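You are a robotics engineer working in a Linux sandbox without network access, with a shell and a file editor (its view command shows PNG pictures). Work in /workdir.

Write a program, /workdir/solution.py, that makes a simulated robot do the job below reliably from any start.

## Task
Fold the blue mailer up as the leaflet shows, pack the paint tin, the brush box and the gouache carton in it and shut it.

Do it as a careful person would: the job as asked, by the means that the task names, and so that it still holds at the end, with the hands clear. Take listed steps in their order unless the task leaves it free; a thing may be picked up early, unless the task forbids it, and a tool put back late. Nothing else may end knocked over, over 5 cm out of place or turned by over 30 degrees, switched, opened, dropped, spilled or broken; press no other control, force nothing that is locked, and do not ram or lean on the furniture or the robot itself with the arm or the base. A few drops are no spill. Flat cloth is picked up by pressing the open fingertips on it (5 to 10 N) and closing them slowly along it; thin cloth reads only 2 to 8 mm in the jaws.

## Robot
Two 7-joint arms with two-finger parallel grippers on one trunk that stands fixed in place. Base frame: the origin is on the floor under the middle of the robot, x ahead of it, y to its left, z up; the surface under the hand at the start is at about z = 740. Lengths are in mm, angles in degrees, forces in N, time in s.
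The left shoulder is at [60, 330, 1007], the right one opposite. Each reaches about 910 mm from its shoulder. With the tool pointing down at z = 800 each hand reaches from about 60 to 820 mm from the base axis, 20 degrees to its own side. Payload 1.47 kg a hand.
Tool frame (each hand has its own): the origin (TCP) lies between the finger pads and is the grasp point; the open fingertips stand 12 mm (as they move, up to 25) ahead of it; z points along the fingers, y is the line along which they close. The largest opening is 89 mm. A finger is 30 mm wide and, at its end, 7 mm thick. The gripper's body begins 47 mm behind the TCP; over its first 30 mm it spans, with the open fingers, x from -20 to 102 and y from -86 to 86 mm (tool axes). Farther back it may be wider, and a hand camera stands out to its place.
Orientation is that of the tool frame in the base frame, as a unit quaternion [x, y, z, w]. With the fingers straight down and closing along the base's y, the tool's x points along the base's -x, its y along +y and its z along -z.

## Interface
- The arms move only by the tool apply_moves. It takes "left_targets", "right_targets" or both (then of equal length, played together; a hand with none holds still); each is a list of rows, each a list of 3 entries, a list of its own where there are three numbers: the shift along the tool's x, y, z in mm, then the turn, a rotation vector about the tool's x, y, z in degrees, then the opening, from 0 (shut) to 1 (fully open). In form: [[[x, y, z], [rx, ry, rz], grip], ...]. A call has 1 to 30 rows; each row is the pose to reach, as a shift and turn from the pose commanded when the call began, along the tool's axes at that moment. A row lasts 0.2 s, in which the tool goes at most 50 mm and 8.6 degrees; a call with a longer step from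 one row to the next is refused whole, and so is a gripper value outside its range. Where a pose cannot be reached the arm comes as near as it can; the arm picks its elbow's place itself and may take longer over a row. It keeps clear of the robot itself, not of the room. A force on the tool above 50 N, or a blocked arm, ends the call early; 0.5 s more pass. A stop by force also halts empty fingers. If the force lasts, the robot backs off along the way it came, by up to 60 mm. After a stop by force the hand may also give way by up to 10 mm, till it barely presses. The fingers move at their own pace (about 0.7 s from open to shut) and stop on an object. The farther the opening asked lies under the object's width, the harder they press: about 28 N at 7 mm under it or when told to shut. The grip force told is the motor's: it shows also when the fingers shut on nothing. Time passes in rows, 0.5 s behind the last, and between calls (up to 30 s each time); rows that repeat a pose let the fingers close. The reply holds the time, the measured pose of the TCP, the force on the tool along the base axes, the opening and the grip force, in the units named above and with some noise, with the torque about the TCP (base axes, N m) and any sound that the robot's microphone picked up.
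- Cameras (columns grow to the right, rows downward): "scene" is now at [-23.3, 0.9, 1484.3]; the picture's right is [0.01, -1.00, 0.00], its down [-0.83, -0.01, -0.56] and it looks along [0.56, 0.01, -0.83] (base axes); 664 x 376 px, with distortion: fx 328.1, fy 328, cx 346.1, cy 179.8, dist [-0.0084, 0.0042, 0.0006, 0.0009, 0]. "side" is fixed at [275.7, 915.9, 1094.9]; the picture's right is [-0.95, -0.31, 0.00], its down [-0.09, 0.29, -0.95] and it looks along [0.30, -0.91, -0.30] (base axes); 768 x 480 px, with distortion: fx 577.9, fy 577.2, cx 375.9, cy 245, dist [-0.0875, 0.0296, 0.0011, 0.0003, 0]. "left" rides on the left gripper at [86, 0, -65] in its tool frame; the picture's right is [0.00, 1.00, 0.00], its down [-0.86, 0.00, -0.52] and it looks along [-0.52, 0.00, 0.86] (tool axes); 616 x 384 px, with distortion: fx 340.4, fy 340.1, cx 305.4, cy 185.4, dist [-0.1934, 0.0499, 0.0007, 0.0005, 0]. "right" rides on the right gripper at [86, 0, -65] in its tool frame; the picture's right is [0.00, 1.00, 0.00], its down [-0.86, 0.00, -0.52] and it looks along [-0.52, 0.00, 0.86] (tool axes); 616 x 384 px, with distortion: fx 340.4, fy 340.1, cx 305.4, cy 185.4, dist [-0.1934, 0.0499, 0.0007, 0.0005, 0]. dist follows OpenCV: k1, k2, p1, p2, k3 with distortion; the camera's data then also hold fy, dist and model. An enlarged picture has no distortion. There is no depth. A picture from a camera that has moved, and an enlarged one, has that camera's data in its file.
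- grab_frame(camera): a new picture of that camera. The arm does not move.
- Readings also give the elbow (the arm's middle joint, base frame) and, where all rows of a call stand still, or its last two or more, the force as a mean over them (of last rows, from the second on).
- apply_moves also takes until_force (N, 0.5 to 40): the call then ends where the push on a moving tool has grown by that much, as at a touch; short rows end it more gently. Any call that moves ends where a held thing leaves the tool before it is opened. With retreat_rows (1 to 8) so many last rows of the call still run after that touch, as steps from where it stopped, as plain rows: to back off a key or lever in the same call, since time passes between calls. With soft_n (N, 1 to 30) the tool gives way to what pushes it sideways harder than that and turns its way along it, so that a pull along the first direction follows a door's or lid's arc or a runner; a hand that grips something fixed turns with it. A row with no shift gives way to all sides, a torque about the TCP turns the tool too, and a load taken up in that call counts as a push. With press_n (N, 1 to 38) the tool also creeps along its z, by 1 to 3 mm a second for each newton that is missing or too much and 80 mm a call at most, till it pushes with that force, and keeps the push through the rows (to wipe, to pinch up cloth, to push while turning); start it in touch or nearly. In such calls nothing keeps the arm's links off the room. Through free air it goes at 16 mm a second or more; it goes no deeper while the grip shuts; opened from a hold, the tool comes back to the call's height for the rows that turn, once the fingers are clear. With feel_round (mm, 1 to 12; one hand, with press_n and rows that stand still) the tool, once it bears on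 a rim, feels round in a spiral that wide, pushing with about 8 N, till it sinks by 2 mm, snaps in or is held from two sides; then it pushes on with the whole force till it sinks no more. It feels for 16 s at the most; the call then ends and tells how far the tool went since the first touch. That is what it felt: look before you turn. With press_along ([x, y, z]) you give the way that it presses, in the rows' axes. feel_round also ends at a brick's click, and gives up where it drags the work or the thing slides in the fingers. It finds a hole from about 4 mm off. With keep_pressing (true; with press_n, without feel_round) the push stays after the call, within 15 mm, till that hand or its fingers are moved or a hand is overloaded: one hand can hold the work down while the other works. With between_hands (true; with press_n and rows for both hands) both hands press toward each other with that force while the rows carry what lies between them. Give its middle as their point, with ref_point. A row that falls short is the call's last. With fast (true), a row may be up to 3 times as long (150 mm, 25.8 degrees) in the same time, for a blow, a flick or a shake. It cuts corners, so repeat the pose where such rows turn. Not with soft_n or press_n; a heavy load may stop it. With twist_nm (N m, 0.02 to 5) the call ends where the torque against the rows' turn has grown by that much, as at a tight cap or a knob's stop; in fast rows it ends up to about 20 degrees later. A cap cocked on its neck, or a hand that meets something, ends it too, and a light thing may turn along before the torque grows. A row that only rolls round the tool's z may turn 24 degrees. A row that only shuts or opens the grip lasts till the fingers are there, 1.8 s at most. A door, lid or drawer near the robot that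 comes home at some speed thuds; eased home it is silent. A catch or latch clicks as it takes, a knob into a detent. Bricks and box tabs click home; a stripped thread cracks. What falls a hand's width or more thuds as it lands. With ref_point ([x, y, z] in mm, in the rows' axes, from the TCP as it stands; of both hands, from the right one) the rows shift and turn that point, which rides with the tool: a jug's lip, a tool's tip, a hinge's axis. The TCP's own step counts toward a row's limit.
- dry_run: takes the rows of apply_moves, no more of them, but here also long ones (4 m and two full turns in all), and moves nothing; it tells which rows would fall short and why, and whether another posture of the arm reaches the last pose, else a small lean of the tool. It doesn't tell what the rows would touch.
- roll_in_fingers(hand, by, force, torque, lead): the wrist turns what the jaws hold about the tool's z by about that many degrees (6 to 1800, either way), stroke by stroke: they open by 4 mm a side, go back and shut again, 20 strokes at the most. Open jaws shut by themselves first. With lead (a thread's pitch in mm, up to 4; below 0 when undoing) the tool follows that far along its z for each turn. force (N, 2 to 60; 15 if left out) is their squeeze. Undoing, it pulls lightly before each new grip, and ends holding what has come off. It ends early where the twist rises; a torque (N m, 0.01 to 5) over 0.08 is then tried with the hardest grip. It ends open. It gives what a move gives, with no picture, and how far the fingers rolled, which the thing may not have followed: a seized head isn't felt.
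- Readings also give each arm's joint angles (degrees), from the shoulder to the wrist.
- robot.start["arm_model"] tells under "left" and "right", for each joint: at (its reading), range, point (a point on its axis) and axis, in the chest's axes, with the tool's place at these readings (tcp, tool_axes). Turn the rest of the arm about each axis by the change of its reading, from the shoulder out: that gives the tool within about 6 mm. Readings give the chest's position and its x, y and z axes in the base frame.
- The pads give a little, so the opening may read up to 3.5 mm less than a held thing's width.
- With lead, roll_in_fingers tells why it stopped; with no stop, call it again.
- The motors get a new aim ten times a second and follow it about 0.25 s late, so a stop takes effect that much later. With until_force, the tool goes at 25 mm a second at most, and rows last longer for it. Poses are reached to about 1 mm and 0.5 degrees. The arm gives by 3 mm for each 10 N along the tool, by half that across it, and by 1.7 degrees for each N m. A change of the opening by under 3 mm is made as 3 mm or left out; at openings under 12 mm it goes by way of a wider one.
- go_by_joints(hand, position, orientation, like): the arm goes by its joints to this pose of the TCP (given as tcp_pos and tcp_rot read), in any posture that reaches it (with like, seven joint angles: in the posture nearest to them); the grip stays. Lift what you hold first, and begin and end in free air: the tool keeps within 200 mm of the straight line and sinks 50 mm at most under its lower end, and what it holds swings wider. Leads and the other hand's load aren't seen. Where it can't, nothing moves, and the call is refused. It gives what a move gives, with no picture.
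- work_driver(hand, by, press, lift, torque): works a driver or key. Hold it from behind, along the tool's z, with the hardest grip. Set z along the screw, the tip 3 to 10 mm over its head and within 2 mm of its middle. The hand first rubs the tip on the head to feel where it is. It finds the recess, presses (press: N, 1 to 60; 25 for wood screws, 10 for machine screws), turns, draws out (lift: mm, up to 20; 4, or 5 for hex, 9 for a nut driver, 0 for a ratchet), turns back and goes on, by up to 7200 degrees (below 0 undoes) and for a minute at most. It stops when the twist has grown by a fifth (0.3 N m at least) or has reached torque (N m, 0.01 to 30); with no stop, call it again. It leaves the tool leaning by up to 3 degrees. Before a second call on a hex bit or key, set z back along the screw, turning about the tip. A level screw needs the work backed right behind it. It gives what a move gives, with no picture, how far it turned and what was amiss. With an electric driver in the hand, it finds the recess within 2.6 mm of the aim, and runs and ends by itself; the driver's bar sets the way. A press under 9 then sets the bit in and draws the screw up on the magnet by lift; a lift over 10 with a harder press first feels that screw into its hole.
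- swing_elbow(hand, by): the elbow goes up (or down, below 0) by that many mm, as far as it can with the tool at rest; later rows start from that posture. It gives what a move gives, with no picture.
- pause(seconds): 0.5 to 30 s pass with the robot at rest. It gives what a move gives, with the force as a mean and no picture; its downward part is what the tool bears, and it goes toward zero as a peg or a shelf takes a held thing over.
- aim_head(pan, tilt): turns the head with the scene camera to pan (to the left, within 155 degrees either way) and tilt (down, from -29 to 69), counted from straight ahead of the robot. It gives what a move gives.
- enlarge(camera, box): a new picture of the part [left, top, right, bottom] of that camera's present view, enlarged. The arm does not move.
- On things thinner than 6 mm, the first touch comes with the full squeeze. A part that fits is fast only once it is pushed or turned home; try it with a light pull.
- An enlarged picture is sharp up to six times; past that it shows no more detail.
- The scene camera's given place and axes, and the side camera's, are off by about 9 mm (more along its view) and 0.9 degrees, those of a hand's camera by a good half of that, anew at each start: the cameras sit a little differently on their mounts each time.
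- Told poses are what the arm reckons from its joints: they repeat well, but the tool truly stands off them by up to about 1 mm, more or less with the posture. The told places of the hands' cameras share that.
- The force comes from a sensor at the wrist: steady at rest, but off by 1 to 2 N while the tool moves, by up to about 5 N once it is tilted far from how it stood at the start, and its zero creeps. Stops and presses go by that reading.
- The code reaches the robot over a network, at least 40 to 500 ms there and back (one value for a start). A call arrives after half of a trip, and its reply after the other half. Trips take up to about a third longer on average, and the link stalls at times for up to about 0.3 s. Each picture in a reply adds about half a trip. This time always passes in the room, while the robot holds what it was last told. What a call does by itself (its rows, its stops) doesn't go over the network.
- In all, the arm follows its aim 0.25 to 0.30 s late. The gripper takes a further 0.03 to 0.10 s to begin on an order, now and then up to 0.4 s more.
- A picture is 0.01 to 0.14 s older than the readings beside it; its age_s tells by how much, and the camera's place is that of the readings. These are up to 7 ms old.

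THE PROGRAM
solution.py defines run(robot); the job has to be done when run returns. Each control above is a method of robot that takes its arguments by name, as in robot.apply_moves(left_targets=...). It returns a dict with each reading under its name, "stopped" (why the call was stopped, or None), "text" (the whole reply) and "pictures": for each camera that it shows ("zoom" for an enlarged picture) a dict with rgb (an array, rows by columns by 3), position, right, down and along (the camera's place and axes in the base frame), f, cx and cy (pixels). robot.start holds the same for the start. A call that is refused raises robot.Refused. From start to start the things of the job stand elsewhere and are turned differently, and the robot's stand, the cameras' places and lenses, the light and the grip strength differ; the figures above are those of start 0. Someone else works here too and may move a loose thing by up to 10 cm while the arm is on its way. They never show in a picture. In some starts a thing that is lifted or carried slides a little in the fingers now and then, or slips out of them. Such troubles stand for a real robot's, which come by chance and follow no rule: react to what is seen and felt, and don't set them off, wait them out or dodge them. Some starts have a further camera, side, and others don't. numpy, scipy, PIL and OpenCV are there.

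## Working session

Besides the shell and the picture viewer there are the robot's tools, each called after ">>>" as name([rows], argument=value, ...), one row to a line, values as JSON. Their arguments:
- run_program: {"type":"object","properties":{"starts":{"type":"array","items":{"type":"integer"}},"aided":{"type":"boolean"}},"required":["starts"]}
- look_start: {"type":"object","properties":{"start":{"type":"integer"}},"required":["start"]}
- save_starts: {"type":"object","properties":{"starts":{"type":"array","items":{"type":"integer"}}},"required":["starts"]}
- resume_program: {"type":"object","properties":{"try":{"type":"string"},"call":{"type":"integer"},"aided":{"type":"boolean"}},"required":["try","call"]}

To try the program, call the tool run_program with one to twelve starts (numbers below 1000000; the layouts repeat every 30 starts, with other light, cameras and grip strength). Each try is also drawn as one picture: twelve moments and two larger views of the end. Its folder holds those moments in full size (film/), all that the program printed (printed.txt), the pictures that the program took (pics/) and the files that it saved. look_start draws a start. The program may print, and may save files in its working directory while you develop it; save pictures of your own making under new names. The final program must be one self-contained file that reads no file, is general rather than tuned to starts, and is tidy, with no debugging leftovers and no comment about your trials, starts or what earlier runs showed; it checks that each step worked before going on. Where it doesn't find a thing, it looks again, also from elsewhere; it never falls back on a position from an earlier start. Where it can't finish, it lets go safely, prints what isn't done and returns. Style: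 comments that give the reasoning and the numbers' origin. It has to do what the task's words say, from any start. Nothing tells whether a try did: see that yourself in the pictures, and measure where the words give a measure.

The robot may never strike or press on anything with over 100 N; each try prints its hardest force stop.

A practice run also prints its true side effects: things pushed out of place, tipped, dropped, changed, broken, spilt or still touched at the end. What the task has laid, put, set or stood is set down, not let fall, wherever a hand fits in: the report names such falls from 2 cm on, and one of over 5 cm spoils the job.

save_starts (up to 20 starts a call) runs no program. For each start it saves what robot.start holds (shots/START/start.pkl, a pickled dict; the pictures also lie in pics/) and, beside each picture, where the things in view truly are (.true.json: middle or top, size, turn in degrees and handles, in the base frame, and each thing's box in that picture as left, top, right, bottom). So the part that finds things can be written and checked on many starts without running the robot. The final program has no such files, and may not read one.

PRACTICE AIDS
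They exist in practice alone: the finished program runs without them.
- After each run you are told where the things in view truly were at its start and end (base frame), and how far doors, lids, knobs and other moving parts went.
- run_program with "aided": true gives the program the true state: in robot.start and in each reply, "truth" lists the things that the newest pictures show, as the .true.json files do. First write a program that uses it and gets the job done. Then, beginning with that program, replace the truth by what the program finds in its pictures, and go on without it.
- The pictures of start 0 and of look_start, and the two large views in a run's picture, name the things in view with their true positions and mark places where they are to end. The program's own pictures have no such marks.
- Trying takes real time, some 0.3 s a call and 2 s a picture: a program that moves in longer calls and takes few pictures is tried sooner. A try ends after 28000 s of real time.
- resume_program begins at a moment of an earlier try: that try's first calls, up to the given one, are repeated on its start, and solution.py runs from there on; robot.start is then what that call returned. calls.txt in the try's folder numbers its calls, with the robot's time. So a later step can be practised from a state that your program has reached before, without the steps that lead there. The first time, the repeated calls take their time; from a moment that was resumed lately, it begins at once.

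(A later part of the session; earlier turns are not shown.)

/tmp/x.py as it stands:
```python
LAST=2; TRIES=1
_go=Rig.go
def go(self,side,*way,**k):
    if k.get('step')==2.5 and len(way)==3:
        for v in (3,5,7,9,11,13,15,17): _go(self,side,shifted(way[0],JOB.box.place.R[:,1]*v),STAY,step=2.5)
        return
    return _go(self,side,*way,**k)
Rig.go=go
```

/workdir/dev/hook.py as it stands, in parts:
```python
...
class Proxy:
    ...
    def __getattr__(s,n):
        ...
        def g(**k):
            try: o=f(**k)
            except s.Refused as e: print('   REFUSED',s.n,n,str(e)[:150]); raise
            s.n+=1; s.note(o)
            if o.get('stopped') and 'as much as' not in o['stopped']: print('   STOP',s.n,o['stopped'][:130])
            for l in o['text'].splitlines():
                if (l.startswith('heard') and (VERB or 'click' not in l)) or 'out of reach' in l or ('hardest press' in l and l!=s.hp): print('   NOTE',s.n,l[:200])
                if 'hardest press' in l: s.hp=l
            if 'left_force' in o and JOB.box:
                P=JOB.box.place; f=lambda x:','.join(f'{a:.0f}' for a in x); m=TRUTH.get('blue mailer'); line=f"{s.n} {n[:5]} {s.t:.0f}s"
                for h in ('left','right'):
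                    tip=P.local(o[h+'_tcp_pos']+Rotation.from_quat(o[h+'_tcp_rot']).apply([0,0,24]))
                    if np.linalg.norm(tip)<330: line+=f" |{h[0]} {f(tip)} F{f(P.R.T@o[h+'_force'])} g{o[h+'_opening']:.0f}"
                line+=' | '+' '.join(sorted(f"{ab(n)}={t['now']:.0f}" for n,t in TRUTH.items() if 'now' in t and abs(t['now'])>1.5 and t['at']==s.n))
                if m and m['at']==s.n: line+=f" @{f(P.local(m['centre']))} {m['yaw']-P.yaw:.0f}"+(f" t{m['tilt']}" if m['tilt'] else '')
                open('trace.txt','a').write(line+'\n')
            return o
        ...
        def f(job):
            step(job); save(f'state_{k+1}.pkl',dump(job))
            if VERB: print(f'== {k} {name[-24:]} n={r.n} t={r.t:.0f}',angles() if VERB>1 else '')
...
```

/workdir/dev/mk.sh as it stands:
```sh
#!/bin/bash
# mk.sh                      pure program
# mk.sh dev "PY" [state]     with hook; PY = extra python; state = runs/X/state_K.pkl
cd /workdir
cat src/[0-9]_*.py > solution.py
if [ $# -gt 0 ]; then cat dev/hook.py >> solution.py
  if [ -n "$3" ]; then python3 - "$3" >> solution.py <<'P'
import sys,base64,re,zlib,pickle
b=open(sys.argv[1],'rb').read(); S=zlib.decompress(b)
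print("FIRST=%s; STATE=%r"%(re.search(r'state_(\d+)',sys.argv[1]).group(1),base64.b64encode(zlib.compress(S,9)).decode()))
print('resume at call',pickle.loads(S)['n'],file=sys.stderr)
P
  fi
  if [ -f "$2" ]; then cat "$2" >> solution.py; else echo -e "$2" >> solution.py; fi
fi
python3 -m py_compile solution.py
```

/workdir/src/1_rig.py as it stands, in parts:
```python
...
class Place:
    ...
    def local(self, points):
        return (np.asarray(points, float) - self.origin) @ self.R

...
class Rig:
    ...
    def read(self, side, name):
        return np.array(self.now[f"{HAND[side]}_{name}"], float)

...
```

```bash
cd /workdir; cat dev/steps.py
```

```text
FOLD=Mail((490,270),-110)
def wall(M,U,a,g,r=34,x=-1,dw=0):
    return M.tool((U,-61.5-r*cd(a),1.5+r*sd(a)+dw),[0,cd(a),-sd(a)],[x,0,0],g)
def margin(arm,q): return min((q-arm.lo).min(),(arm.hi-q).min())
def holder_pose(M,U,sg,w,v=35,az=90,lean=6):
    """sg: +1 leans to the right, -1 to the left; (U,v,w) is the middle of the lower finger's edge"""
    d=np.array([sg*sd(az),cd(az),0]); x=np.array([-sg*cd(az),sd(az),0]); z=-d*sd(lean)+DOWN*cd(lean)
    y=np.cross(z,x); return M.tool((U,v,w),z,x,0,off=(0,-6.3*np.sign(y[2]),24))
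def folder_pose(M,U,fx,v,w,t=0): return M.tool((U,v,w),[0,sd(t),-cd(t)],[fx,0,0],0,off=(0,-6.3*fx,24))
def roles(b,M):
    best=(-999,)
    for F,H,sg in (('right','left',-1),('left','right',1)):
        for U in (45,-45):
            qh=b.arm[H].ik(*holder_pose(M,U,sg,3)[:2]); hi=b.arm[H].ik(*holder_pose(M,U,sg,90)[:2])
            if qh is None or hi is None: continue
            for fx in (1,-1):
                qf=[b.arm[F].ik(*folder_pose(M,U,fx,*x)[:2]) for x in ((-138,0,0),(-46,60,25),(-150,90,0))]
                if any(q is None for q in qf): continue
                g=min(gap(balls(b.arm[H],qh),balls(b.arm[F],q)) for q in qf); m=min(margin(b.arm[H],qh),margin(b.arm[H],hi),*[margin(b.arm[F],q) for q in qf])
                c=min(g,40)+min(30,m)
                if c>best[0]: best=(c,F,H,U,sg,fx,round(g),round(m))
    return best
def touch(b,h,P):
    b.go(h,P,step=1.5,until_force=2)
def bear(b,h,n,side=np.zeros(3)):
    """lean on the table by position until the force is n"""
    p,R=b.cmd[h]; f0=b.force(h)[2]-1; D=n/4
    for i in range(3):
        b.go(h,(p+DOWN*D+side,R),S,S,step=3); f=b.force(h)[2]-f0
        if abs(f-n)<3: break
        D*=np.clip(n/max(f,1),0.5,2)
def front(b):
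    M=mail(b); c,F,H,U,sg,fx,g,m=roles(b,M); print(F,U,fx,g,m)
    Hp=lambda w,v=35: holder_pose(M,U,sg,w,v); Fp=lambda v,w,t=0: folder_pose(M,U,fx,v,w,t)
    b.joints(F,*Fp(-160,100)[:2]); b.joints(H,*Hp(90)[:2])
    b.move(**{H:[Hp(10)],F:[Fp(-138,7)]})
    touch(b,H,Hp(-12)); touch(b,F,Fp(-138,-15))
    w0=tipof(b,M,F)[2]
    b.press(H,30,rows=8); rep(b,M,'hold')
    arc=lambda a,r=57,t=0: Fp(-61.5-r*cd(a)-1.5*sd(a),w0+(r+np.interp(a,[40,70],[4,0]))*sd(a),t)
    b.go(F,Fp(-136,w0-1.2),Fp(-119,w0-1.2),S,step=2.5); rep(b,M,'push'); b.go(F,*[arc(a) for a in range(5,21,5)],step=2.5); rep(b,M,'20'); b.go(F,*[arc(a) for a in range(25,41,5)],step=2.5); rep(b,M,'40')
    if b.truth()['front wall']['now']<15: raise SystemExit
    b.go(F,*[arc(a,np.interp(a,[40,70],[57,58]),np.interp(a,[50,90],[0,25])) for a in range(45,106,5)],*[S]*15,step=6); rep(b,M,'105')
    b.go(F,Fp(-110,70,25),Fp(-130,130,10),step=20); rep(b,M,'rel')
    b.go(H,Hp(30),Hp(110))
    b.joints('right',*PARK['right'])
PARK={'right':(np.array([450,-130,1000.]),frame(DOWN,[0,1,0])),'left':(np.array([380,560,1000.]),frame(DOWN,[0,-1,0]))}
def settle(b,h,P,n=2,lim=15):
    for i in range(n):
        e=np.clip(P[0]-b.pose(h)[0],-lim,lim); b.go(h,(b.cmd[h][0]+e,None),S,step=10)
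RG=46
def grab(b,h='left',U=-45):
    M=mail(b)
    b.joints(h,*wall(M,U,72,0.8,130)[:2])
    b.go(h,wall(M,U,72,0.8,100),wall(M,U,72,0.8,40),S); b.go(h,(None,None,0)); rep(b,M,'pinch '+st(b,h))
    b.go(h,wall(M,U,80,0,48),wall(FOLD,U,80,0,48),wall(FOLD,U,90,0,RG),step=25,turn=6); M=FOLD; rep(b,M,'carried')
def wing(M,th,lam,om,g=0,r=15,s=55,sg=1,shift=(0,0,0)):
    c=np.array([sg*91.7,61.5+68.5*cd(th),1.5+68.5*sd(th)]); l=np.array([0,cd(lam),sd(lam)]); n=np.array([0,-sd(lam),cd(lam)])
    e=np.array([sg*cd(om),0,0])+n*sd(om); m=-np.array([sg*sd(om),0,0])+n*cd(om)
    return M.tool(c+l*s+e*r+m*max(0,g*FULL/2-1.5)+shift,-e,l,g)
def back(b,H='left',W='right',U=-45,TH=158):
    M=FOLD
    b.joints(W,*wing(M,0,0,40,0.45,shift=(90,0,80))[:2])
    b.move(**{H:[wall(M,U,60,0,RG,dw=60)],W:[wing(M,0,0,40,0.45,shift=(90,0,-2))]}); rep(b,M,'lift')
    b.go(W,wing(M,0,0,40,0.45,shift=(25,0,-2)),step=15); rep(b,M,'under')
    b.move(**{H:[wall(M,U,95,0,RG-1)],W:[wing(M,0,0,40,0.45)]},step=10); rep(b,M,'in')
    b.go(W,wing(M,0,0,40,0.3),wing(M,0,0,40,0.2),S,(wing(M,0,0,40,0)[0],None)); b.go(W,(None,None,0)); rep(b,M,'pinch '+st(b,W))
    P=lambda th: wing(M,th,np.interp(th,[0,40,110,TH],[0,85,90,112]),np.interp(th,[15,45],[40,0]))
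    b.go(W,*[P(t) for t in range(5,46,5)],S,turn=6); rep(b,M,'45 '+st(b,W))
    b.go(W,*[P(t) for t in range(50,111,5)],S,turn=6); rep(b,M,'110 '+st(b,W))
    b.go(H,wall(M,U,57,0,RG-1)); rep(b,M,'lean')
    b.go(W,*[P(t) for t in np.linspace(115,TH,8)],S,S,turn=6); rep(b,M,'over '+st(b,W))
    for i in range(3):
        b.last=b.r.pause(seconds=4); p,R=b.pose(W); c=M.inv(p+R@[-55,0,24]); print('est',round(180-math.degrees(math.asin((c[2]-1.5)/68.5))),end=' '); rep(b,M,'held '+st(b,W))
        e=min(c[2]-1.5-68.5*sd(TH),(28-b.force(W)[2])*0.8)
        if i<2 and e>1: b.go(W,(b.cmd[W][0]+DOWN*e,None),S,step=4); print(round(e),b.force(W))
    b.go(W,*[wing(M,t,l,0) for t,l in ((135,105),(120,95),(105,85))],wing(M,90,76,-25),*[S]*6,wing(M,90,78,0),S); rep(b,M,'back')
    b.go(H,wall(M,U,90,0,RG-1))
    b.go(W,(None,None,0.6),S,S,S); p,R=b.cmd[W]; b.go(W,(p-R[:,2]*90,R)); rep(b,M,'free')
def repinch(b,h,M,U0,U,x=1):
    b.go(h,(None,None,0.4)); b.go(h,wall(M,U,88,0.4,40,x),S); b.go(h,(None,None,0))
def side_tool(M,sg,u,v,w,lean,g=0):
    """tool leaning outward, jaws in the u-w plane, camera to the front; (u,v,w) is the tip of the inner finger's back"""
    R=M.R@frame([-sg*sd(lean),0,-cd(lean)],[0,-1,0]); side=np.sign(R[:,1]@(M.R@[-sg*cd(lean),0,sd(lean)]))
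    return (M(sg*u,v,w)-R@np.array([0,side*(g/2+6.3),tipz(g)]),R,g/FULL)
def ear(b,h,M,sg,sv):
    E=lambda a,d,w=17: side_tool(M,sg,99.3+a,sv*(63-d),w,46)
    D=-54 if sv>0 else -26; b.go(h,E(100,D,50),E(70,D),E(36,D),S)
    b.go(h,E(40,-10),E(35,17),E(19,33),E(1,40),E(-15,44),E(-32,44),step=10); b.last=b.r.pause(seconds=6); rep(b,M,f'ear {sv}')
    b.go(h,E(20,40),E(100,40,50)); rep(b,M,'rel')
def side(b,h,H,M,sg,U,x=-1):
    T=lambda u,w,lean=50,g=0,v=-15: side_tool(M,sg,u,v,w,lean,g)
    p,R=b.cmd[H]; Q=rot(M.v,-5*sg); c=M(-sg*103,0,0)
    b.move(**{h:[T(275,60),T(270,12)],H:[(c+Q@(p-c),Q@R)]}); b.go(h,T(232,12),step=20); rep(b,M,'under')
    b.go(H,(p,R)); rep(b,M,'down')
    b.go(h,*[T(102.5+128*cd(a)+1.5*sd(a),1.5+128*sd(a)) for a in range(10,91,10)],S,step=15); rep(b,M,'up')
    b.go(h,*[T(100-48*sd(c),75+48*cd(c),50*(1-c/90),min(75,c)) for c in range(0,91,15)],S,step=12); rep(b,M,'over')
    b.go(h,T(55,55,0,75),S,step=8); b.go(h,T(55,32,0,75),S,step=8); rep(b,M,'down')
    for g in (30,18,13,10): b.go(h,(None,None,g/FULL),S,S,S,S)
    rep(b,M,'sq '+st(b,h))
    b.go(h,(b.cmd[h][0]+DOWN*8,None,10/FULL),S,S,step=2); rep(b,M,'push '+st(b,h))
    b.go(h,(None,None,0.3)); b.go(h,(b.cmd[h][0]+UP*90,None)); rep(b,M,'free')
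ST2=Mail((460,150),-72)
def lidpt(s,lam,n=0): return np.array([0,61.5+s*cd(lam)-n*sd(lam),70+s*sd(lam)+n*cd(lam)])
def fly(b,h,P):
    b.joints(h,P[0],P[1])
def best(b,h,f):
    """the flip of the hand with more room in the joints"""
    o=[]
    for x in (1,-1):
        qs=[b.arm[h].ik(*P[:2]) for P in f(x)]
        o.append((-999 if any(q is None for q in qs) else min(margin(b.arm[h],q)-abs(q[2])/2 for q in qs),x))
    return max(o)[1]
def lidback(b,h,M,U):
    P=lambda lam,x,s=150: M.tool(lidpt(s,lam)+[U,-15,0],DOWN,[0,x,0],0)
    x=best(b,h,lambda x:[P(100,x),P(0,x)])
    fly(b,h,P(100,x,200)); b.go(h,P(100,x),*[P(l,x) for l in range(90,-6,-10)],step=25); b.last=b.r.pause(seconds=3); rep(b,M,'lid back')
    b.go(h,*[P(l,x) for l in range(10,71,20)],P(80,x,200)); rep(b,M,'lid free')
GOODS={'brush box':(160,36,16),'gouache carton':(90,26,17),'paint tin':(125,52,16)}
def where(b,M,name):
    t=b.truth().get(name)
    return None if t is None else (M.inv(t['centre']),round((t['yaw']-np.degrees(np.arctan2(M.u[1],M.u[0]))+90)%180-90),t['tilt'])
def pack(b,M,name,t,v0,floor,h='right',bite=9):
    L,W,H=GOODS[name]; G=Mail(t['centre'],t['yaw']); top=t['foot_top_z'][1]-740
    A=lambda N,v,w,x,g: N.tool((0,v,w),DOWN,[x,0,0],g/FULL,off=(0,0,tipz(W)))
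    x=best(b,h,lambda x:[A(M,0,20,x,0)]); xg=x if G.u@M.u>0 else -x
    fly(b,h,A(G,0,top+110,xg,0)); b.go(h,A(G,0,top+30,xg,W+24),A(G,0,top-bite,xg,W+24),S,S,step=25); f0=b.force(h)
    b.go(h,(None,None,(W-5)/FULL)); b.go(h,A(G,0,110,xg,W-5),S,S,S,S,step=25); print(name,st(b,h),b.force(h)-f0)
    b.go(h,A(M,v0,110,x,W-5),A(M,v0,floor+H-bite+28,x,W-5),S,step=30); rep(b,M,'over')
    b.go(h,A(M,v0,floor+H-bite-3,x,W-5),step=4,until_force=1.5); rep(b,M,'down '+str(b.last['stopped'])[:30])
    b.go(h,(None,None,(W+5)/FULL),S,S); b.go(h,A(M,v0,120,x,W+5),step=20); rep(b,M,'out'); print(where(b,M,name))
def shove(b,M,h='right'):
    P=lambda v,w,x: M.tool((0,v,w),DOWN,[0,x,0],55/FULL,off=(0,0,tipz(55)))
    x=best(b,h,lambda x:[P(0,10,x)])
    fly(b,h,P(-38,140,x)); b.go(h,P(-38,90,x),P(-38,9,x),S,step=20); rep(b,M,'in')
    b.go(h,P(6,9,x),S,step=6); rep(b,M,'shoved'); b.go(h,P(0,9,x),P(0,130,x),step=25); print(where(b,M,'brush box'))
def both(b,way,**kw):
    """way: list of functions of the side (-1 left, +1 right)"""
    return b.move(left=[w(-1) if callable(w) else w for w in way],right=[w(1) if callable(w) else w for w in way],**kw)
def lidax(lam): return np.array([0,cd(lam),sd(lam)]),np.array([0,-sd(lam),cd(lam)])
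def flap_pose(M,lam,a,u,g,r=33):
    l=lidax(lam+a)[0]
    return lambda sg: M.tool(lidpt(117,lam)+l*r+[sg*u,0,0],[-sg,0,0],l,g/FULL)
def wing_pose(M,lam,om,r,g,s=71):
    l,n=lidax(lam)
    def f(sg):
        e=np.array([sg*cd(om),0,0])+n*sd(om)
        return M.tool(lidpt(s,lam)+[sg*91.7,0,0]+e*r,-e,l,g/FULL)
    return f
def anvil_pose(M,lam,u,g,c=0,s=71):
    l,n=lidax(lam)
    return lambda sg: M.tool(lidpt(s,lam,g/2-1.5-c)+[sg*u,0,0],[-sg,0,0],l,g/FULL,off=(0,0,tipz(g)))
G=lambda g:(None,None,g/FULL)
def allang(b):
    T=b.truth(); return ' '.join(f"{k}={T[n]['now']:.0f}" for k,n in (('L','lid'),('TF','tuck flap'),('LW','left lid wing'),('RW','right lid wing')) if n in T)
def rp(b,M,tag):
    f=lambda x:','.join(f'{a:.0f}' for a in x); m=b.truth().get('blue mailer')
    print(tag,'|',allang(b),(f(M.inv(m['centre']))+f" {m['yaw']:.0f} t{m['tilt']}" if m else ''),*[f"| {h[0]} {f(tipof(b,M,h))} F{f(M.R.T@b.force(h))} {st(b,h)}" for h in HANDS if np.linalg.norm(tipof(b,M,h))<350])
def pinch_flap(M,lam,a,beta,sg,fx,U=60,r=30,back=0,g=0):
    l=lidax(lam+a)[0]; o=np.array([sg,0,0.]); d=o*cd(beta)+l*sd(beta); x=fx*(l*cd(beta)-o*sd(beta))
    return M.tool(lidpt(117,lam)+l*r+o*U+d*back,-d,x,g/FULL)
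def pinch_wing(M,lam,om,gam,sg,fx,r=25,s=71,back=0,g=0):
    l,n=lidax(lam); e=np.array([sg*cd(om),0,0])+n*sd(om); d=e*cd(gam)+l*sd(gam); x=fx*(l*cd(gam)-e*sd(gam))
    return M.tool(lidpt(s,lam)+[sg*91.7,0,0]+e*r+d*back,-d,x,g/FULL)
def jj(b): print('   J',[int(x) for x in b.last['left_joint angles']],[int(x) for x in b.last['right_joint angles']],b.last['right_elbow'])
def flap(b,M,lam,top=120):
    h='right'; P=lambda a,back=0,g=0: pinch_flap(M,lam,a,24,1,-1,U=62,back=back,g=g)
    fly(b,h,P(0,100,45)); jj(b)
    b.go(h,P(0,50,45),P(0,0,45),S,step=25); rp(b,M,'in')
    b.go(h,G(0)); rp(b,M,'pinch')
    b.go(h,*[P(a) for a in range(10,top+1,10)],*[S]*30,turn=5); rp(b,M,'flap'); jj(b)
    b.go(h,*[P(a) for a in range(top-10,69,-10)],turn=5); b.go(h,G(35)); b.go(h,P(70,100,35)); rp(b,M,'free')
def wings(b,M,lam0,lam=28,gam=18,top=125):
    W=lambda om,back=0,g=0,lam=lam: (lambda sg: pinch_wing(M,lam,om,gam,sg,1,back=back,g=g))
    for h,sg in (('left',-1),('right',1)): fly(b,h,W(0,90,45,lam0)(sg))
    both(b,[W(0,50,45,lam0),W(0,0,45,lam0),S],step=25); both(b,[G(0)]); rp(b,M,'pinch')
    both(b,[W(a) for a in range(10,91,10)]+[S]*10,turn=5); rp(b,M,'wings')
    both(b,[W(a) for a in range(80,59,-10)]+[W(50,lam=lam0)],turn=5)
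    def A(u,g,c=0,lam=lam0,shut=False):
        l,n=lidax(lam); return lambda sg: M.tool(lidpt(71,lam,g/2-1.5-c)+[sg*u,0,0],[-sg,0,0],-l,0 if shut else g/FULL,off=(0,0,tipz(g)))
    arc=lambda a,r=40,lam=lam0: A(91.7+r*cd(a)+1.5*sd(a),r*sd(a)-1.5*cd(a)+1.5,0,lam)
    flat=lambda lam: A(54,9,0,lam,True)
    for h,sg in (('right',1),('left',-1)):
        b.go(h,G(30)); b.go(h,W(50,70,30,lam0)(sg)); fly(b,h,A(190,46,4)(sg))
        b.go(h,A(130,46,4)(sg),step=20); b.go(h,A(92,43,1)(sg),step=8); rp(b,M,'sweep')
        b.go(h,*[arc(a)(sg) for a in (100,110,120,130,137,144,150,156,162)],S,flat(lam0)(sg),step=5); b.go(h,G(0)); rp(b,M,'squeezed')
    both(b,[flat(l) for l in np.linspace(lam0,top,12)]+[S]*20,turn=5); rp(b,M,'raised')
    end=top-24
    both(b,[flat(l) for l in np.linspace(top,end,4)],turn=5); rp(b,M,'back')
    for h,sg in (('left',-1),('right',1)):
        b.go(h,*[arc(a,lam=end)(sg) for a in range(160,95,-10)],A(110,46,2,end)(sg),step=6); b.go(h,A(170,46,4,end)(sg)); rp(b,M,'free')
        if h=='left': steady(b,M)
def steady(b,M,h='left',sg=-1,v=-15):
    P=lambda u,w: M.tool((sg*u,v,w),[-sg*sd(20),0,-cd(20)],[sg,0,0],0,off=(-15,0,24))
    fly(b,h,P(220,150)); b.go(h,P(130,100),P(97,84),S); touch(b,h,P(97,55)); b.press(h,12); rp(b,M,'held')
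def shut(b,M,h='right',U=15,g=58):
    def V(lam,a,r,x):
        l,n=lidax(lam+a); return M.tool(lidpt(117,lam)+l*r-1.5*n+[U,g/2,0],DOWN,[x,0,0],g/FULL,off=(0,0,tipz(g)))
    x=1; up=lambda P,d:(P[0]+UP*d,P[1],P[2])
    P=V(97,69,45,x); fly(b,h,(P[0]+M.R@[230,0,70],P[1])); b.go(h,up(P,60)); jj(b); b.go(h,V(97,69,45,x),S)
    for c in ((108,77,44),(120,86,42),(135,98,38),(142,106,35),(150,111,30),(158,108,23)):
        b.go(h,V(*c,x),step=6); rp(b,M,str(c))
    B=lambda lam,s,d=0: M.tool(lidpt(s,lam,-1.5)+[U,-g/2,-d],DOWN,[x,0,0],g/FULL,off=(0,0,tipz(g)))
    for c in ((163,62),(170,78),(178,85),(180,85,3),(180,85,6)):
        b.go(h,B(*c),S,step=4); rp(b,M,str(c))
    b.last=b.r.pause(seconds=8); b.go(h,B(180,85,-70),step=10); rp(b,M,'let go'); b.last=b.r.pause(seconds=8); rp(b,M,'later')
```

```bash
cd /workdir; python3 - <<'P'
s=open('dev/hook.py').read()
s=s.replace("P=JOB.box.place; f=lambda x:','.join(f'{a:.0f}' for a in x);","P=JOB.box.place; ff=lambda x:','.join(f'{a:.0f}' for a in x);")
s=s.replace("{f(tip)} F{f(P.R.T@o[h+'_force'])}","{ff(tip)} F{ff(P.R.T@o[h+'_force'])}").replace("@{f(P.local(m['centre']))}","@{ff(P.local(m['centre']))}")
open('dev/hook.py','w').write(s)
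P
dev/mk.sh dev /tmp/x.py runs/051_start0/state_1.pkl; ls runs | tail -4
```

```text
049_start4
050_start14
051_start0
052_start0resume at call 24
```

>>> resume_program(try="051_start0", call=24, aided=true)

```text
start 0: the program ran to its end; ended at 90 s after 27 calls; force stops 0; side effects: none; picture: runs/053_start0/film.png
truly, at the start (base frame, mm): blue mailer middle [510.0, 226.0, 741.0], turned -120.0 degrees; paint tin middle [546.0, -226.0, 757.0], turned -57.0 degrees; blue mailer inside top [514.0, 224.0, 743.0], turned -120.0 degrees; brush box middle [480.0, -268.0, 757.0], turned -57.0 degrees; gouache carton middle [424.0, -304.0, 757.0], turned -57.0 degrees; blue mailer right front ear middle [365.0, 163.0, 741.0], turned to -0.0 degrees (shut 90.0, open 0.0); blue mailer right outer wall middle [441.0, 107.0, 741.0], turned to 0.0 degrees (shut 90.0, open 0.0); blue mailer right wall top middle [422.0, 74.0, 741.0], turned to 0.0 degrees (shut 90.0, open 0.0); blue mailer front wall middle [427.0, 274.0, 741.0], turned to 0.0 degrees (shut 90.0, open 0.0); goods board middle [487.0, -264.0, 744.0], turned -57.0 degrees; blue mailer right inner wall middle [404.0, 42.0, 741.0], turned to 0.0 degrees (shut 90.0, open 0.0); blue mailer right back ear middle [529.0, 69.0, 741.0], turned to 0.0 degrees (shut 90.0, open 0.0); blue mailer back wall middle [594.0, 178.0, 741.0], turned to -0.0 degrees (shut 90.0, open 0.0); blue mailer left front ear middle [492.0, 384.0, 741.0], turned to -0.0 degrees (shut 90.0, open 0.0); blue mailer left outer wall middle [579.0, 346.0, 741.0], turned to 0.0 degrees (shut 90.0, open 0.0); blue mailer right lid wing middle [617.0, 29.0, 741.0], turned to 0.0 degrees (shut 90.0, open 0.0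)
truly, at the end (base frame, mm): blue mailer middle [513.0, 225.0, 742.0], turned -120.0 degrees; paint tin middle [546.0, -226.0, 757.0], turned -57.0 degrees; blue mailer inside top [516.0, 223.0, 743.0], turned -120.0 degrees; brush box middle [480.0, -268.0, 757.0], turned -57.0 degrees; gouache carton middle [424.0, -304.0, 757.0], turned -57.0 degrees; goods board middle [487.0, -264.0, 744.0], turned -57.0 degrees; blue mailer left front ear middle [494.0, 382.0, 744.0], turned to -0.0 degrees (shut 90.0, open 0.0); blue mailer front wall middle [430.0, 272.0, 744.0], turned to 4.3 degrees (shut 90.0, open 0.0); blue mailer left wall top middle [600.0, 378.0, 742.0], turned to -0.0 degrees (shut 90.0, open 0.0); blue mailer left inner wall middle [618.0, 410.0, 742.0], turned to -0.0 degrees (shut 90.0, open 0.0); blue mailer left outer wall middle [581.0, 345.0, 742.0], turned to 0.0 degrees (shut 90.0, open 0.0); blue mailer right front ear middle [368.0, 160.0, 744.0], turned to 0.0 degrees (shut 90.0, open 0.0); blue mailer left back ear middle [658.0, 289.0, 742.0], turned to 0.0 degrees (shut 90.0, open 0.0); blue mailer right inner wall middle [408.0, 39.0, 742.0], turned to -0.0 degrees (shut 90.0, open 0.0)
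truly, parts that move: blue mailer right front ear turns from 90 (shut) to 0 (open) degrees: -0 at the start, -0 to -0 on the way, 0 at the end; blue mailer right outer wall turns from 90 (shut) to 0 (open) degrees: 0 at the start, 0 to 0 on the way, 0 at the end; blue mailer right wall top turns from 90 (shut) to 0 (open) degrees: 0 at the start, 0 to 0 on the way, -0 at the end; blue mailer front wall turns from 90 (shut) to 0 (open) degrees: 0 at the start, 0 to 4.3 on the way, 4.3 at the end; blue mailer right inner wall turns from 90 (shut) to 0 (open) degrees: 0 at the start, 0 to 0 on the way, -0 at the end; blue mailer right back ear turns from 90 (shut) to 0 (open) degrees: 0 at the start, 0 to 0 on the way, 0 at the end; blue mailer back wall turns from 90 (shut) to 0 (open) degrees: -0 at the start, -0 to -0 on the way, 0 at the end; blue mailer left front ear turns from 90 (shut) to 0 (open) degrees: -0 at the start, -0 to -0 on the way, -0 at the end
   fit 25 s1.00 (511,227,-120) e(1,1,0) front=1/0
   fit 31 s1.00 (511,227,-120) e(1,1,-0)
   fit 51 s1.00 (514,225,-120) e(1,0,0) front=5/4
Trouble in folding up the front wall: the front wall stands at 5 degrees only.
Not done: folding up the front wall.
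FW=4
```

```bash
cd /workdir; cat runs/053_start0/trace.txt; ls runs/053_start0 runs/053_start0/film; cat dev/mont.py
```

```text
26 apply 43s |  @1,-0,1 -0
27 go_by 45s |r 45,-148,85 F0,-0,-0 g0 |  @1,-0,1 -0
28 apply 47s |r 44,-148,25 F0,-0,0 g0 |  @1,-0,1 -0
29 go_by 49s |l 58,35,78 F-1,0,-0 g0 |r 45,-148,25 F0,-0,-0 g0 |  @1,-0,1 -0
30 apply 50s |l 57,35,33 F-1,-0,-0 g0 |r 45,-148,25 F0,-0,-0 g0 |  @1,-0,1 -0
32 apply 52s |l 58,35,19 F-1,0,-0 g0 |r 45,-145,7 F0,0,-0 g0 |  @2,-1,1 0
33 apply 54s |l 58,35,12 F-1,-0,0 g0 |r 46,-145,7 F-0,-0,-0 g0 |  @2,-1,1 0
34 apply 56s |l 58,35,12 F-1,-0,0 g0 |r 46,-145,1 F0,0,0 g0 |  @2,-1,1 0
35 apply 58s |l 58,35,11 F-0,-11,30 g0 |r 46,-145,1 F0,-0,-0 g0 |  @2,-1,1 0
36 apply 60s |l 57,36,11 F-1,-11,30 g0 |r 45,-140,0 F0,-1,1 g0 |  @2,-1,1 0
37 apply 61s |l 58,36,11 F-1,-11,30 g0 |r 46,-138,1 F-0,-1,2 g0 |  @2,-1,1 0
38 apply 62s |l 58,36,11 F-0,-11,30 g0 |r 46,-137,1 F-1,-3,2 g0 |  @2,-1,1 0
39 apply 63s |l 58,36,11 F-0,-10,29 g0 |r 46,-136,1 F-0,-5,2 g0 |  @1,0,1 0
40 apply 64s |l 58,36,11 F-0,-9,29 g0 |r 46,-136,0 F0,-6,2 g0 |  @1,0,1 0
41 apply 66s |l 57,37,11 F-0,-8,30 g0 |r 46,-135,1 F-1,-7,1 g0 |  @1,1,1 0
42 apply 67s |l 57,37,11 F-0,-7,30 g0 |r 46,-135,1 F1,-7,2 g0 |  @1,1,1 0
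43 apply 68s |l 57,38,11 F-0,-6,29 g0 |r 46,-134,1 F0,-9,2 g0 |  @1,3,1 0
44 apply 74s |l 57,40,11 F0,-5,30 g0 |r 46,-113,40 F0,-0,-0 g0 | FW=4 @1,4,1 1
45 apply 80s |l 57,40,11 F0,-5,30 g0 |r 46,-54,54 F0,-0,-1 g0 | FW=4 @1,4,1 1
46 apply 82s |l 57,40,11 F-0,-4,30 g0 |r 45,-141,60 F0,-1,-1 g0 | FW=4 @1,4,1 1
47 apply 83s |l 58,34,65 F-1,-0,-1 g0 |r 45,-141,60 F0,-0,-0 g0 | FW=4 @1,3,2 0
48 go_by 86s |r 45,-141,59 F0,-0,-0 g0 | FW=4 @1,3,2 0
49 apply 87s |r 45,-146,104 F0,-1,-0 g0 | FW=4 @1,3,2 0
50 go_by 90s | FW=4 @1,3,2 0
runs/053_start0:
calls.txt
film
film.png
look_025.pkl
look_031.pkl
look_051.pkl
pics
printed.txt
solution.py
trace.txt

runs/053_start0/film:
00_36s.png
01_43s.png
02_49s.png
03_49s.png
04_56s.png
05_61s.png
06_67s.png
07_74s.png
08_80s.png
09_80s.png
10_86s.png
11_90s.png
import sys,glob
from PIL import Image, ImageDraw
# mont.py out cols width files...
out,cols,w=sys.argv[1],int(sys.argv[2]),int(sys.argv[3]); fs=sys.argv[4:]
h=int(w*0.625); rows=(len(fs)+cols-1)//cols
W=Image.new('RGB',(w*cols,h*rows))
for i,f in enumerate(fs):
    im=Image.open(f).convert('RGB'); s=min(w/im.width,h/im.height); im=im.resize((int(im.width*s),int(im.height*s)),Image.LANCZOS)
    ImageDraw.Draw(im).text((3,3),f.split('/')[-1][:-4],fill=(255,255,0))
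    W.paste(im,(w*(i%cols),h*(i//cols)))
W.save(out)
```

```bash
cd /workdir; grep -l "^push" runs/*/printed.txt | while read f; do echo $f; grep -E "^(hold|push|20|40|105) " $f | head -5 | cut -c1-220; done; ls runs
```

```text
runs/039_start0/printed.txt
hold |  | [512, 228, 741] -120 t0 | l 46,-145,1 F0,-0,-0 | r 34,36,3 F13,-3,30
push |  | [513, 228, 741] -120 t0 | l 45,-133,0 F-2,-15,11 | r 33,36,3 F11,-1,29
20 | FW=15 | [514, 228, 741] -119 t0 | l 46,-130,18 F-2,-10,-1 | r 32,38,3 F9,0,28
40 | FW=33 | [514, 228, 741] -119 t0 | l 46,-120,38 F-1,-12,4 | r 32,38,3 F9,1,30
105 | FW=101 | [515, 228, 741] -119 t0 | l 45,-52,58 F0,-1,9 | r 32,38,3 F8,1,29
runs/040_start0/printed.txt
push g=10.0/2N | FW=90 LBE=90 LFE=90 LIW=98 LOW=90 LWT=82 RBE=90 RFE=90 RIW=97 ROW=90 RWT=83 | [460, 150, 743] -72 t1 | l -100,-15,17 F-1,1,0 | r 46,-61,48 F2,-1,-1
003_start0
004_start0
005_start4
006_start2
007_start2
008_start2
009_start2
010_start2
011_start2
012_start2
013_start2
014_start2
015_start0
016_start2
017_start2
018_start2
019_start2
020_start0
021_start0
022_start2
023_start0
024_start0
025_start0
026_start0
027_start0
028_start0
029_start0
030_start0
031_start0
032_start0
033_start0
034_start0
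035_start0
036_start0
037_start0
038_start0
039_start0
040_start0
041_start0
042_start0
043_start0
044_start0
045_start0
046_start0
047_start0
048_start0
049_start13
049_start14
049_start16
049_start20
049_start23
049_start4
050_start14
051_start0
052_start0
053_start0
```

```bash
cd /workdir; python3 dev/mont.py view/m.png 2 800 runs/053_start0/film/06_67s.png runs/053_start0/film/07_74s.png
```

```text
(no output)
```

View /workdir/view/m.png

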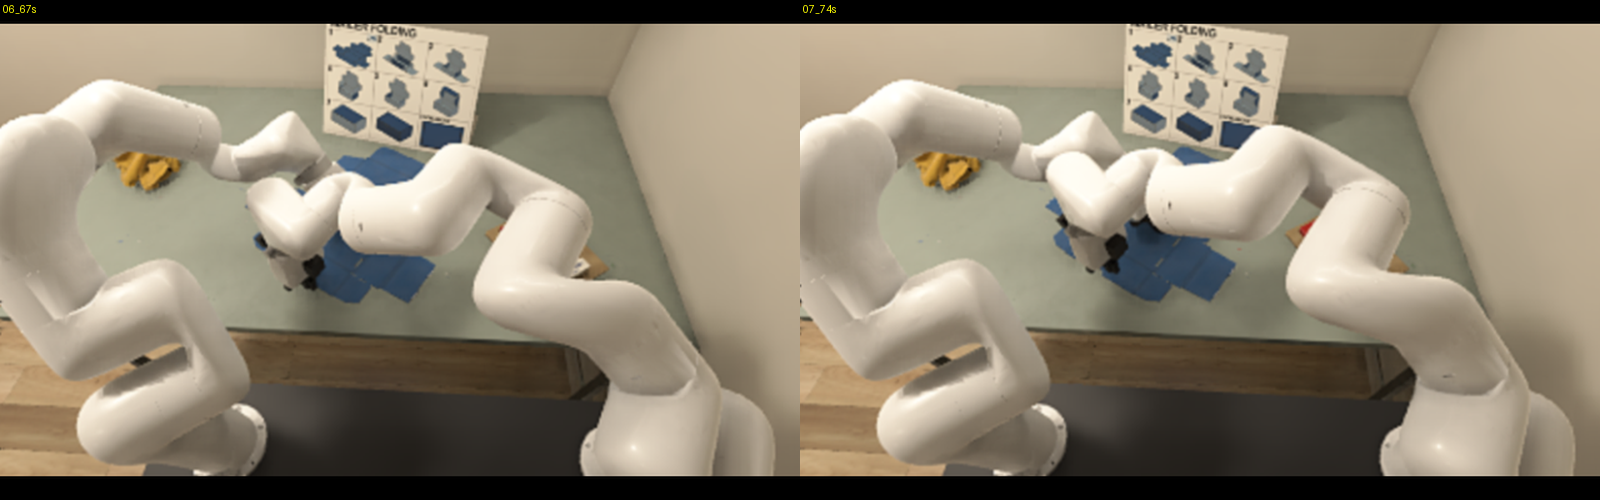

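```bash
cd /workdir; wc -l dev/e*.py; for r in 003_start0 004_start0 005_start4 006_start2 007_start2 008_start2 009_start2 010_start2 011_start2; do echo "== $r $(wc -l < runs/$r/printed.txt)"; done; cat dev/e1.py | cut -c1-200 | head -50
```

```text
   23 dev/e1.py
   11 dev/e10.py
    5 dev/e11.py
   10 dev/e12.py
   12 dev/e13.py
   15 dev/e2.py
   26 dev/e3.py
   15 dev/e4.py
   16 dev/e5.py
   14 dev/e6.py
   13 dev/e7.py
    9 dev/e8.py
   10 dev/e9.py
  179 total
== 003_start0 29
== 004_start0 30
== 005_start4 41
== 006_start2 16
== 007_start2 87
== 008_start2 44
== 009_start2 8
== 010_start2 19
== 011_start2 10
def run(robot):
    b=Bot(robot)
    R=frame(DOWN,[-1,0,0])
    # gripper portraits against the side camera
    c=robot.start['pictures']['side']
    P=c['position']+c['along']*560+np.array([0,0,10.])
    a=unit([c['along'][0],c['along'][1],0])
    for xd in (-a, np.cross(UP,-a)*-1):
        Rr=frame(DOWN,xd)
        b.joints('left',P,Rr)
        for g in (1,0.5,0):
            b.go('left',(P,Rr,g),(P,Rr,g),(P,Rr,g),(P,Rr,g))
            print(g,b.pose('left'),b.last['left_opening'],b.last['left_joint angles'])
            b.zoom('side',P+[0,0,50],160)
        b.zoom('side',P+[0,0,10],70)
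    # straight-down camera views of the blank
    th=np.radians(31.2)
    Rr=frame([-np.sin(th),0,-np.cos(th)],[-1,0,0])
    b.joints('left',[520,200,1080],R)
    for cam in ([540,200,1130],[480,80,960],[600,330,960],[700,120,960],[430,280,960],[560,160,960]):
        p=np.array(cam)-Rr@[86,0,-65]
        b.go('left',(p,Rr,1)); r=robot.grab_frame(camera='left'); print(b.pose('left')[0],r['pictures']['left']['along'])
        print([t['name'] for t in r['truth']])
```

```bash
cd /workdir; for i in 2 3 4 5 6 7 8; do echo "#### e$i"; cat dev/e$i.py | cut -c1-230; done; cat runs/008_start2/printed.txt | cut -c1-160 | head -44
```

```text
#### e2
def run(robot):
    b=Bot(robot)
    th=np.radians(31.2)
    Rr=frame([np.sin(th),0,-np.cos(th)],[1,0,0])
    Rr=frame([-np.sin(th),0,-np.cos(th)],[-1,0,0])
    Rr=frame(DOWN,[1,0,0])@rot([0,1,0],25)
    b.joints('left',[520,200,1080],Rr)
    print(b.last['text'])
    b.go('left',(np.array([545,200,1150])-Rr@[86,0,-65],Rr,1))
    print(b.last['text'])
    r=robot.grab_frame(camera='left')
    c=r['pictures']['left']
    for x in (50,220,390):
        for y in (0,130,260):
            robot.enlarge(camera='left',box=[x,y,x+199,y+124])
#### e3
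def run(robot):
    b=Bot(robot); M=mail(b)
    L=lambda u,v,w: M.tool((u,v,w),[0,-sd(30),-cd(30)],[0,1,0],0.7)
    Rt=lambda u,v,w,t=0: M.tool((u,v,w),[0,sd(t),-cd(t)],[-1,0,0],0)
    U=32; S=(None,None)
    b.joints('left',*L(-40,40,200)[:2]); b.joints('right',*Rt(80,-150,200)[:2])
    b.move(left=[L(U,-15,20)],right=[Rt(U,-142,10)])
    b.go('left',L(U,-15,-5),until_force=2)
    b.go('right',Rt(U,-142,-8),until_force=2)
    w0=tipof(b,M,'right')[2]; print('w0',w0)
    p,R=b.cmd['left']; b.go('left',(p+DOWN*12-M.v*12,R),S,S,step=3); rep(b,M,'hold')
    def sh(tag):
        f=-M.R.T@b.force('right'); t=tipof(b,M,'right'); m=b.truth()['blue mailer']; c=M.inv(m['centre'])
        print(tag,t,f,f"M={(f[1]*(t[2]-2.5)+f[2]*(c[1]-61.5-t[1]-6.5))/1000:.3f}",b.angles(),M.R.T@b.force('left'))
    r=69-12
    arc=lambda a: Rt(U,-61.5-6.5-r*cd(a),w0+(r+4)*sd(a))
    b.go('right',Rt(U,-140,w0-1.2),Rt(U,-126,w0-1.2),S,S,step=2); sh('a0')
    for a in (5,10,15,20,25,30,35):
        b.go('right',arc(a),S,S,step=2); sh(f'a{a}')
    t=tipof(b,M,'right')
    b.go('right',Rt(U,-150,t[2]),step=3); sh('rel')
    if b.truth()['front wall']['now']<8: return
    b.go('right',Rt(U,-150,3),Rt(U,-122,3),Rt(U,-118,20,10),Rt(U,-118,25,30),step=10); sh('under')
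    for v in (-105,-92,-80,-72,-64,-56):
        b.go('right',Rt(U,v,35,30),S,S,step=2); sh(f'v{v}')
        b.go('right',Rt(U,-125,30,30),step=10); sh('   rel')
#### e4
def run(robot):
    b=Bot(robot); M=Mail((0,0),0); S=(None,None); h='right'
    T=lambda x,w,ax,g=0: M.tool((x,-120,w),DOWN,ax,g)
    b.joints(h,*T(330,60,[1,0,0])[:2]); b.go(h,T(330,8,[1,0,0]),S,S,S)
    for g in (1,0.7,0.4,0.2,0):
        b.go(h,T(330,6,[1,0,0],g),S,S,S,S); b.go(h,T(330,-20,[1,0,0],g),until_force=3); b.go(h,S,S,S,S,press_n=4); print('g',g,b.last[h+'_opening'],tipof(b,M,h),b.force(h))
    w0=tipof(b,M,h)[2]; b.go(h,T(330,10,[1,0,0]))
    for name,ax in (('side',[1,0,0]),('back',[0,1,0])):
        b.go(h,T(240,10,ax)); x=240
        for d in (20,12,8,5,3,2,1.2):
            b.go(h,T(x,w0-d,ax)); b.go(h,T(x+70,w0-d,ax),until_force=3)
            b.go(h,S,S,S,press_n=4,press_along=[float(a) for a in b.cmd[h][1].T@[1,0,0]])
            t=tipof(b,M,h); print(name,d,t[0].round(1),(w0-t[2]).round(1),b.force(h)); x=t[0]-5
            b.go(h,T(x,t[2],ax))
        b.go(h,T(240,10,ax))
#### e5
def run(robot):
    b=Bot(robot); M=mail(b); S=(None,None); log=[]
    W=Mail((0,0),0)
    for h,xy,z,x in (('right',(340,-90),DOWN,[0,1,0]),('right',(720,-60),[sd(25),0,-cd(25)],[1,0,0]),('left',(420,520),[0,-sd(25),-cd(25)],[1,0,0])):
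        T=lambda w: W.tool((*xy,w),z,x,0)
        b.joints(h,*T(100)[:2]); b.go(h,T(14)); b.go(h,T(-8),until_force=2); b.go(h,(b.cmd[h][0]+UP*3,None),S); p,R=b.cmd[h]; p=p-UP*3
        for d in ((0,0,-4),(0,0,-9),(4,0,-9),(-5,0,-9),(0,0,-9),(0,5,-9),(0,-5,-9)):
            b.go(h,(p+d,R),S,S,S,step=3); log.append((h,p+d,R,*b.pose(h),b.force(h),b.last[h+'_moment'],b.last[h+'_joint angles']))
        b.go(h,T(150))
    pickle.dump(log,open('comp.pkl','wb'))
    L=lambda M,w: M.tool((0,40,w),DOWN,[0,1,0],0.8,off=(0,0,18))
    b.joints('left',*L(M,100)[:2]); b.go('left',L(M,12),S,S); b.go('left',L(M,-8),until_force=2); w0=tipof(b,M,'left',(0,0,18))[2]; print(w0)
    b.go('left',L(M,w0-5),S,S); rep(b,M)
    for c,yaw in (((470,246),-105),((420,265),-90)):
        N=Mail(c,yaw); b.go('left',L(N,w0-5),S,S,step=12,turn=4); rep(b,N,str((c,yaw)))
    b.go('left',L(N,60)); rep(b,N)
#### e6
def run(robot):
    b=Bot(robot); M=mail(b); U=-45; h='left'
    A=lambda v,w,f,g: M.tool((U,v,w),[0,-sd(f),-cd(f)],[1,0,0],g/FULL,off=(0,-g/2-6.3,tipz(g)))
    def sh(tag): 
        g=b.last['left_opening']; print(tag,tipof(b,M,h,(0,-g/2-6.3,tipz(g))),tipof(b,M,h,(0,g/2,tipz(g))),M.R.T@b.force(h),st(b,h),b.angles())
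    vA=-134+FULL+6.3
    b.joints(h,*A(vA,100,-2,FULL)[:2]); b.go(h,A(vA,12,-2,FULL),S); b.go(h,A(vA,-8,-2,FULL),until_force=3); sh('touch')
    w0=tipof(b,M,h,(0,-FULL/2-6.3,12))[2]; D=9
    b.go(h,A(vA,w0-D,-2,FULL),S,S,step=3); sh('press')
    b.go(h,A(vA,w0-D,-2,83),S,S); sh('g83')
    for f,g in ((5,80),(13,77),(21,74),(29,71),(37,68),(45,65)):
        b.go(h,A(vA,w0-D,f,g),S,S,turn=4); sh(f'f{f}')
    b.go(h,A(vA,w0+10,45,FULL),S,S); sh('rel')
    b.go(h,A(vA,w0+80,20,FULL)); sh('up')
#### e7
def run(robot):
    b=Bot(robot); M=Mail((420,520),-90); h='left'
    A=lambda w,f,g: M.tool((0,0,w),[0,-sd(f),-cd(f)],[1,0,0],g/FULL,off=(0,-g/2-6.3,tipz(g)))
    b.joints(h,*A(100,0,FULL)[:2])
    for g in (FULL,72,50,0):
        o=''
        for f in (3,20,40):
            b.go(h,A(14,f,g),S,S); b.go(h,A(-14,f,g),until_force=3)
            G=b.last['left_opening']; w=tipof(b,M,h,(0,-G/2-6.3,tipz(G)))[2]
            b.go(h,A(w-8,f,g),S,S,step=3); G2=b.last['left_opening']
            o+=f"| f{f} g{G:.1f} w{w:.1f} > g{G2:.1f} w{tipof(b,M,h,(0,-G2/2-6.3,tipz(G2)))[2]:.1f} F{b.force(h)[2]:.0f} "
            b.go(h,A(14,f,g))
        print(o)
#### e8
def run(robot):
    b=Bot(robot); b.grip['left']=0; M=FOLD; rep(b,M,'start')
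    b.go('right',(b.cmd['right'][0]+UP*80,None)); b.go('right',(M(260,-15,200),None)); b.joints('right',np.array([450,-130,1000.]),frame(DOWN,[0,-1,0]))
    M=ST2; b.go('left',wall(FOLD,-45,90,0,RG+2),wall(M,-45,90,0,RG+2),wall(M,-45,90,0,RG),step=25,turn=5); rep(b,M,'carried')
    b.go('left',(None,None,0.4)); b.go('left',wall(M,-45,90,0.4,130)); print(b.last['left_joint angles'])
    b.joints('left',*side_tool(M,-1,220,-100,110,46)[:2]); print(b.last['left_joint angles']); b.go('left',(None,None,0))
    h='right'; b.joints(h,*wall(M,45,88,0.5,130,1)[:2]); b.go(h,wall(M,45,88,0.5,100,1),wall(M,45,88,0.5,RG-2,1),S); b.go(h,(None,None,0)); b.go(h,wall(M,45,90,0,RG,1),S); rep(b,M,'pinch '+st(b,h))
    ear(b,'left',M,-1,-1); ear(b,'left',M,-1,1)
    side(b,'left','right',M,-1,45); print(b.last['left_joint angles'])
[5.2, -13.7, -2.4, 134.1, 26.2, 66.6, 67.9] [62.3, -5.2, 3.8, 123.2, 0.3, 62.0, 169.1]
hold |  | [402, 117, 741] -103 t0 | L [-70.3 -20.4   9. ] [ 0.5 -7.3 20.1] R [  65.2 -145.2   20.2] [0.2 0.  0.1]
tilt 0 [1, 0, 0]
w0 1.0002399275418838
   -137.0 [  64.8 -136.5    1.1] [ 0.5 -0.2  0.1]
   -136.0 [  64.6 -136.3    0.9] [ 0.  -1.9  2.3]
   -135.0 [  64.9 -135.     0.9] [ 0.  -2.4  0.6]
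   -134.0 [  65.2 -134.1    0.9] [ 0.7 -2.6  0.1]
   -133.0 [  65.3 -134.     0.9] [ 0.9 -2.4 -0.1]
   -132.0 [  65.1 -132.9    0.7] [ 1.9 -3.4  0.6]
   -131.0 [  65.3 -132.2    1. ] [ 1.2 -2.9 -0.2]
arc3 | FW=2 | [406, 117, 741] -101 t0 | L [-70.7 -18.1   9.1] [ 1.  -5.1 21. ] R [  65.5 -131.6    3.5] [ 1.1 -2.4 -1. ]
arc6 | FW=1 | [406, 117, 741] -101 t0 | L [-70.7 -18.    9.1] [ 1.  -5.1 20.9] R [  64.5 -130.2    7.8] [ 0.2 -0.5 -0.1]
arc12 | FW=1 | [406, 117, 741] -101 t0 | L [-70.7 -17.9   9.1] [ 0.9 -5.  21.1] R [  65.2 -129.6   14.7] [0.3 0.1 0.1]
arc20 | FW=1 | [406, 117, 741] -101 t0 | L [-70.8 -17.8   9.1] [ 0.9 -4.9 20.8] R [  64.9 -126.8   24.6] [0.3 0.3 0.1]
off | FW=1 | [406, 117, 741] -101 t0 | L [-70.8 -17.8   9.1] [ 0.9 -4.6 20.7] R [  65.  -150.6   24.2] [0.6 0.4 0.3]
tilt 10 [1, 0, 0]
w0 1.3516989825302517
   -137.0 [  64.3 -137.2    1.4] [0.1 0.2 0.2]
   -136.0 [  64.2 -137.     1.3] [ 0.4 -1.7  2.4]
   -135.0 [  64.6 -135.9    1.4] [-0.   0.1  0.2]
   -134.0 [  64.5 -134.5    1.5] [0.3 0.3 0.1]
   -133.0 [  64.3 -134.3    1.3] [-0.3 -1.3  2.3]
   -132.0 [  64.8 -132.8    1.4] [ 0.8 -1.9  3. ]
   -131.0 [  64.8 -131.3    1.5] [ 0.9 -0.2  0.1]
arc3 |  | [406, 117, 741] -101 t0 | L [-70.7 -17.4   9. ] [ 0.7 -4.4 20.5] R [  64.7 -130.9    5.1] [ 0.3 -0.   0.2]
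arc6 |  | [406, 117, 741] -101 t0 | L [-70.7 -17.4   9. ] [ 0.8 -4.3 20.5] R [  64.8 -131.4    8.8] [-0.1 -0.  -0.1]
arc12 |  | [406, 117, 741] -102 t0 | L [-70.8 -17.3   9. ] [ 0.5 -4.  20.2] R [  64.7 -129.8   15.8] [ 0.5  0.1 -0.2]
arc20 |  | [406, 117, 741] -102 t0 | L [-70.8 -17.3   9. ] [ 0.7 -4.3 20.3] R [  65.  -126.9   24.7] [0.3 0.1 0.1]
off |  | [406, 117, 741] -102 t0 | L [-70.7 -17.3   9. ] [ 0.8 -4.1 19.2] R [  64.5 -150.4   24.8] [-0.3  0.3  0. ]
tilt -10 [1, 0, 0]
w0 1.3439320376213573
   -137.0 [  64.5 -137.8    1.5] [ 1.4 -0.9  2.9]
   -136.0 [  63.9 -136.5    1.4] [ 0.4 -1.7  2.7]
   -135.0 [  63.9 -135.3    1.4] [ 0.6 -1.7  2.9]
   -134.0 [  63.9 -135.2    1.4] [ 0.4 -1.8  2.7]
   -133.0 [  63.8 -133.3    1.4] [ 0.2  0.6 -0.2]
   -132.0 [  63.7 -132.9    1.4] [ 0.1 -1.4  2.5]
   -131.0 [  64.2 -131.5    1.4] [ 0.9 -2.6  0. ]
arc3 | FW=3 | [406, 117, 741] -101 t0 | L [-70.7 -17.1   9. ] [-0.7 -2.4 19.3] R [  64.2 -131.1    4. ] [-0.3 -2.4 -1. ]
arc6 | FW=1 | [406, 117, 741] -101 t0 | L [-70.7 -17.    9. ] [-0.8 -2.6 19.3] R [  64.4 -130.     8.9] [ 0.1  0.3 -0.1]
arc12 | FW=1 | [406, 117, 741] -101 t0 | L [-70.7 -17.    9. ] [-0.7 -2.7 19.6] R [  64.1 -129.4   15.6] [0.2 0.1 0. ]
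arc20 | FW=1 | [406, 117, 741] -101 t0 | L [-70.7 -17.    9. ] [-0.6 -2.4 19. ] R [  64.5 -127.3   25.2] [0.4 0.4 0.1]
off | FW=1 | [406, 117, 741] -101 t0 | L [-70.7 -17.    9. ] [-0.3 -2.3 18.5] R [  64.6 -150.6   25.4] [0.1 0.3 0.5]
```

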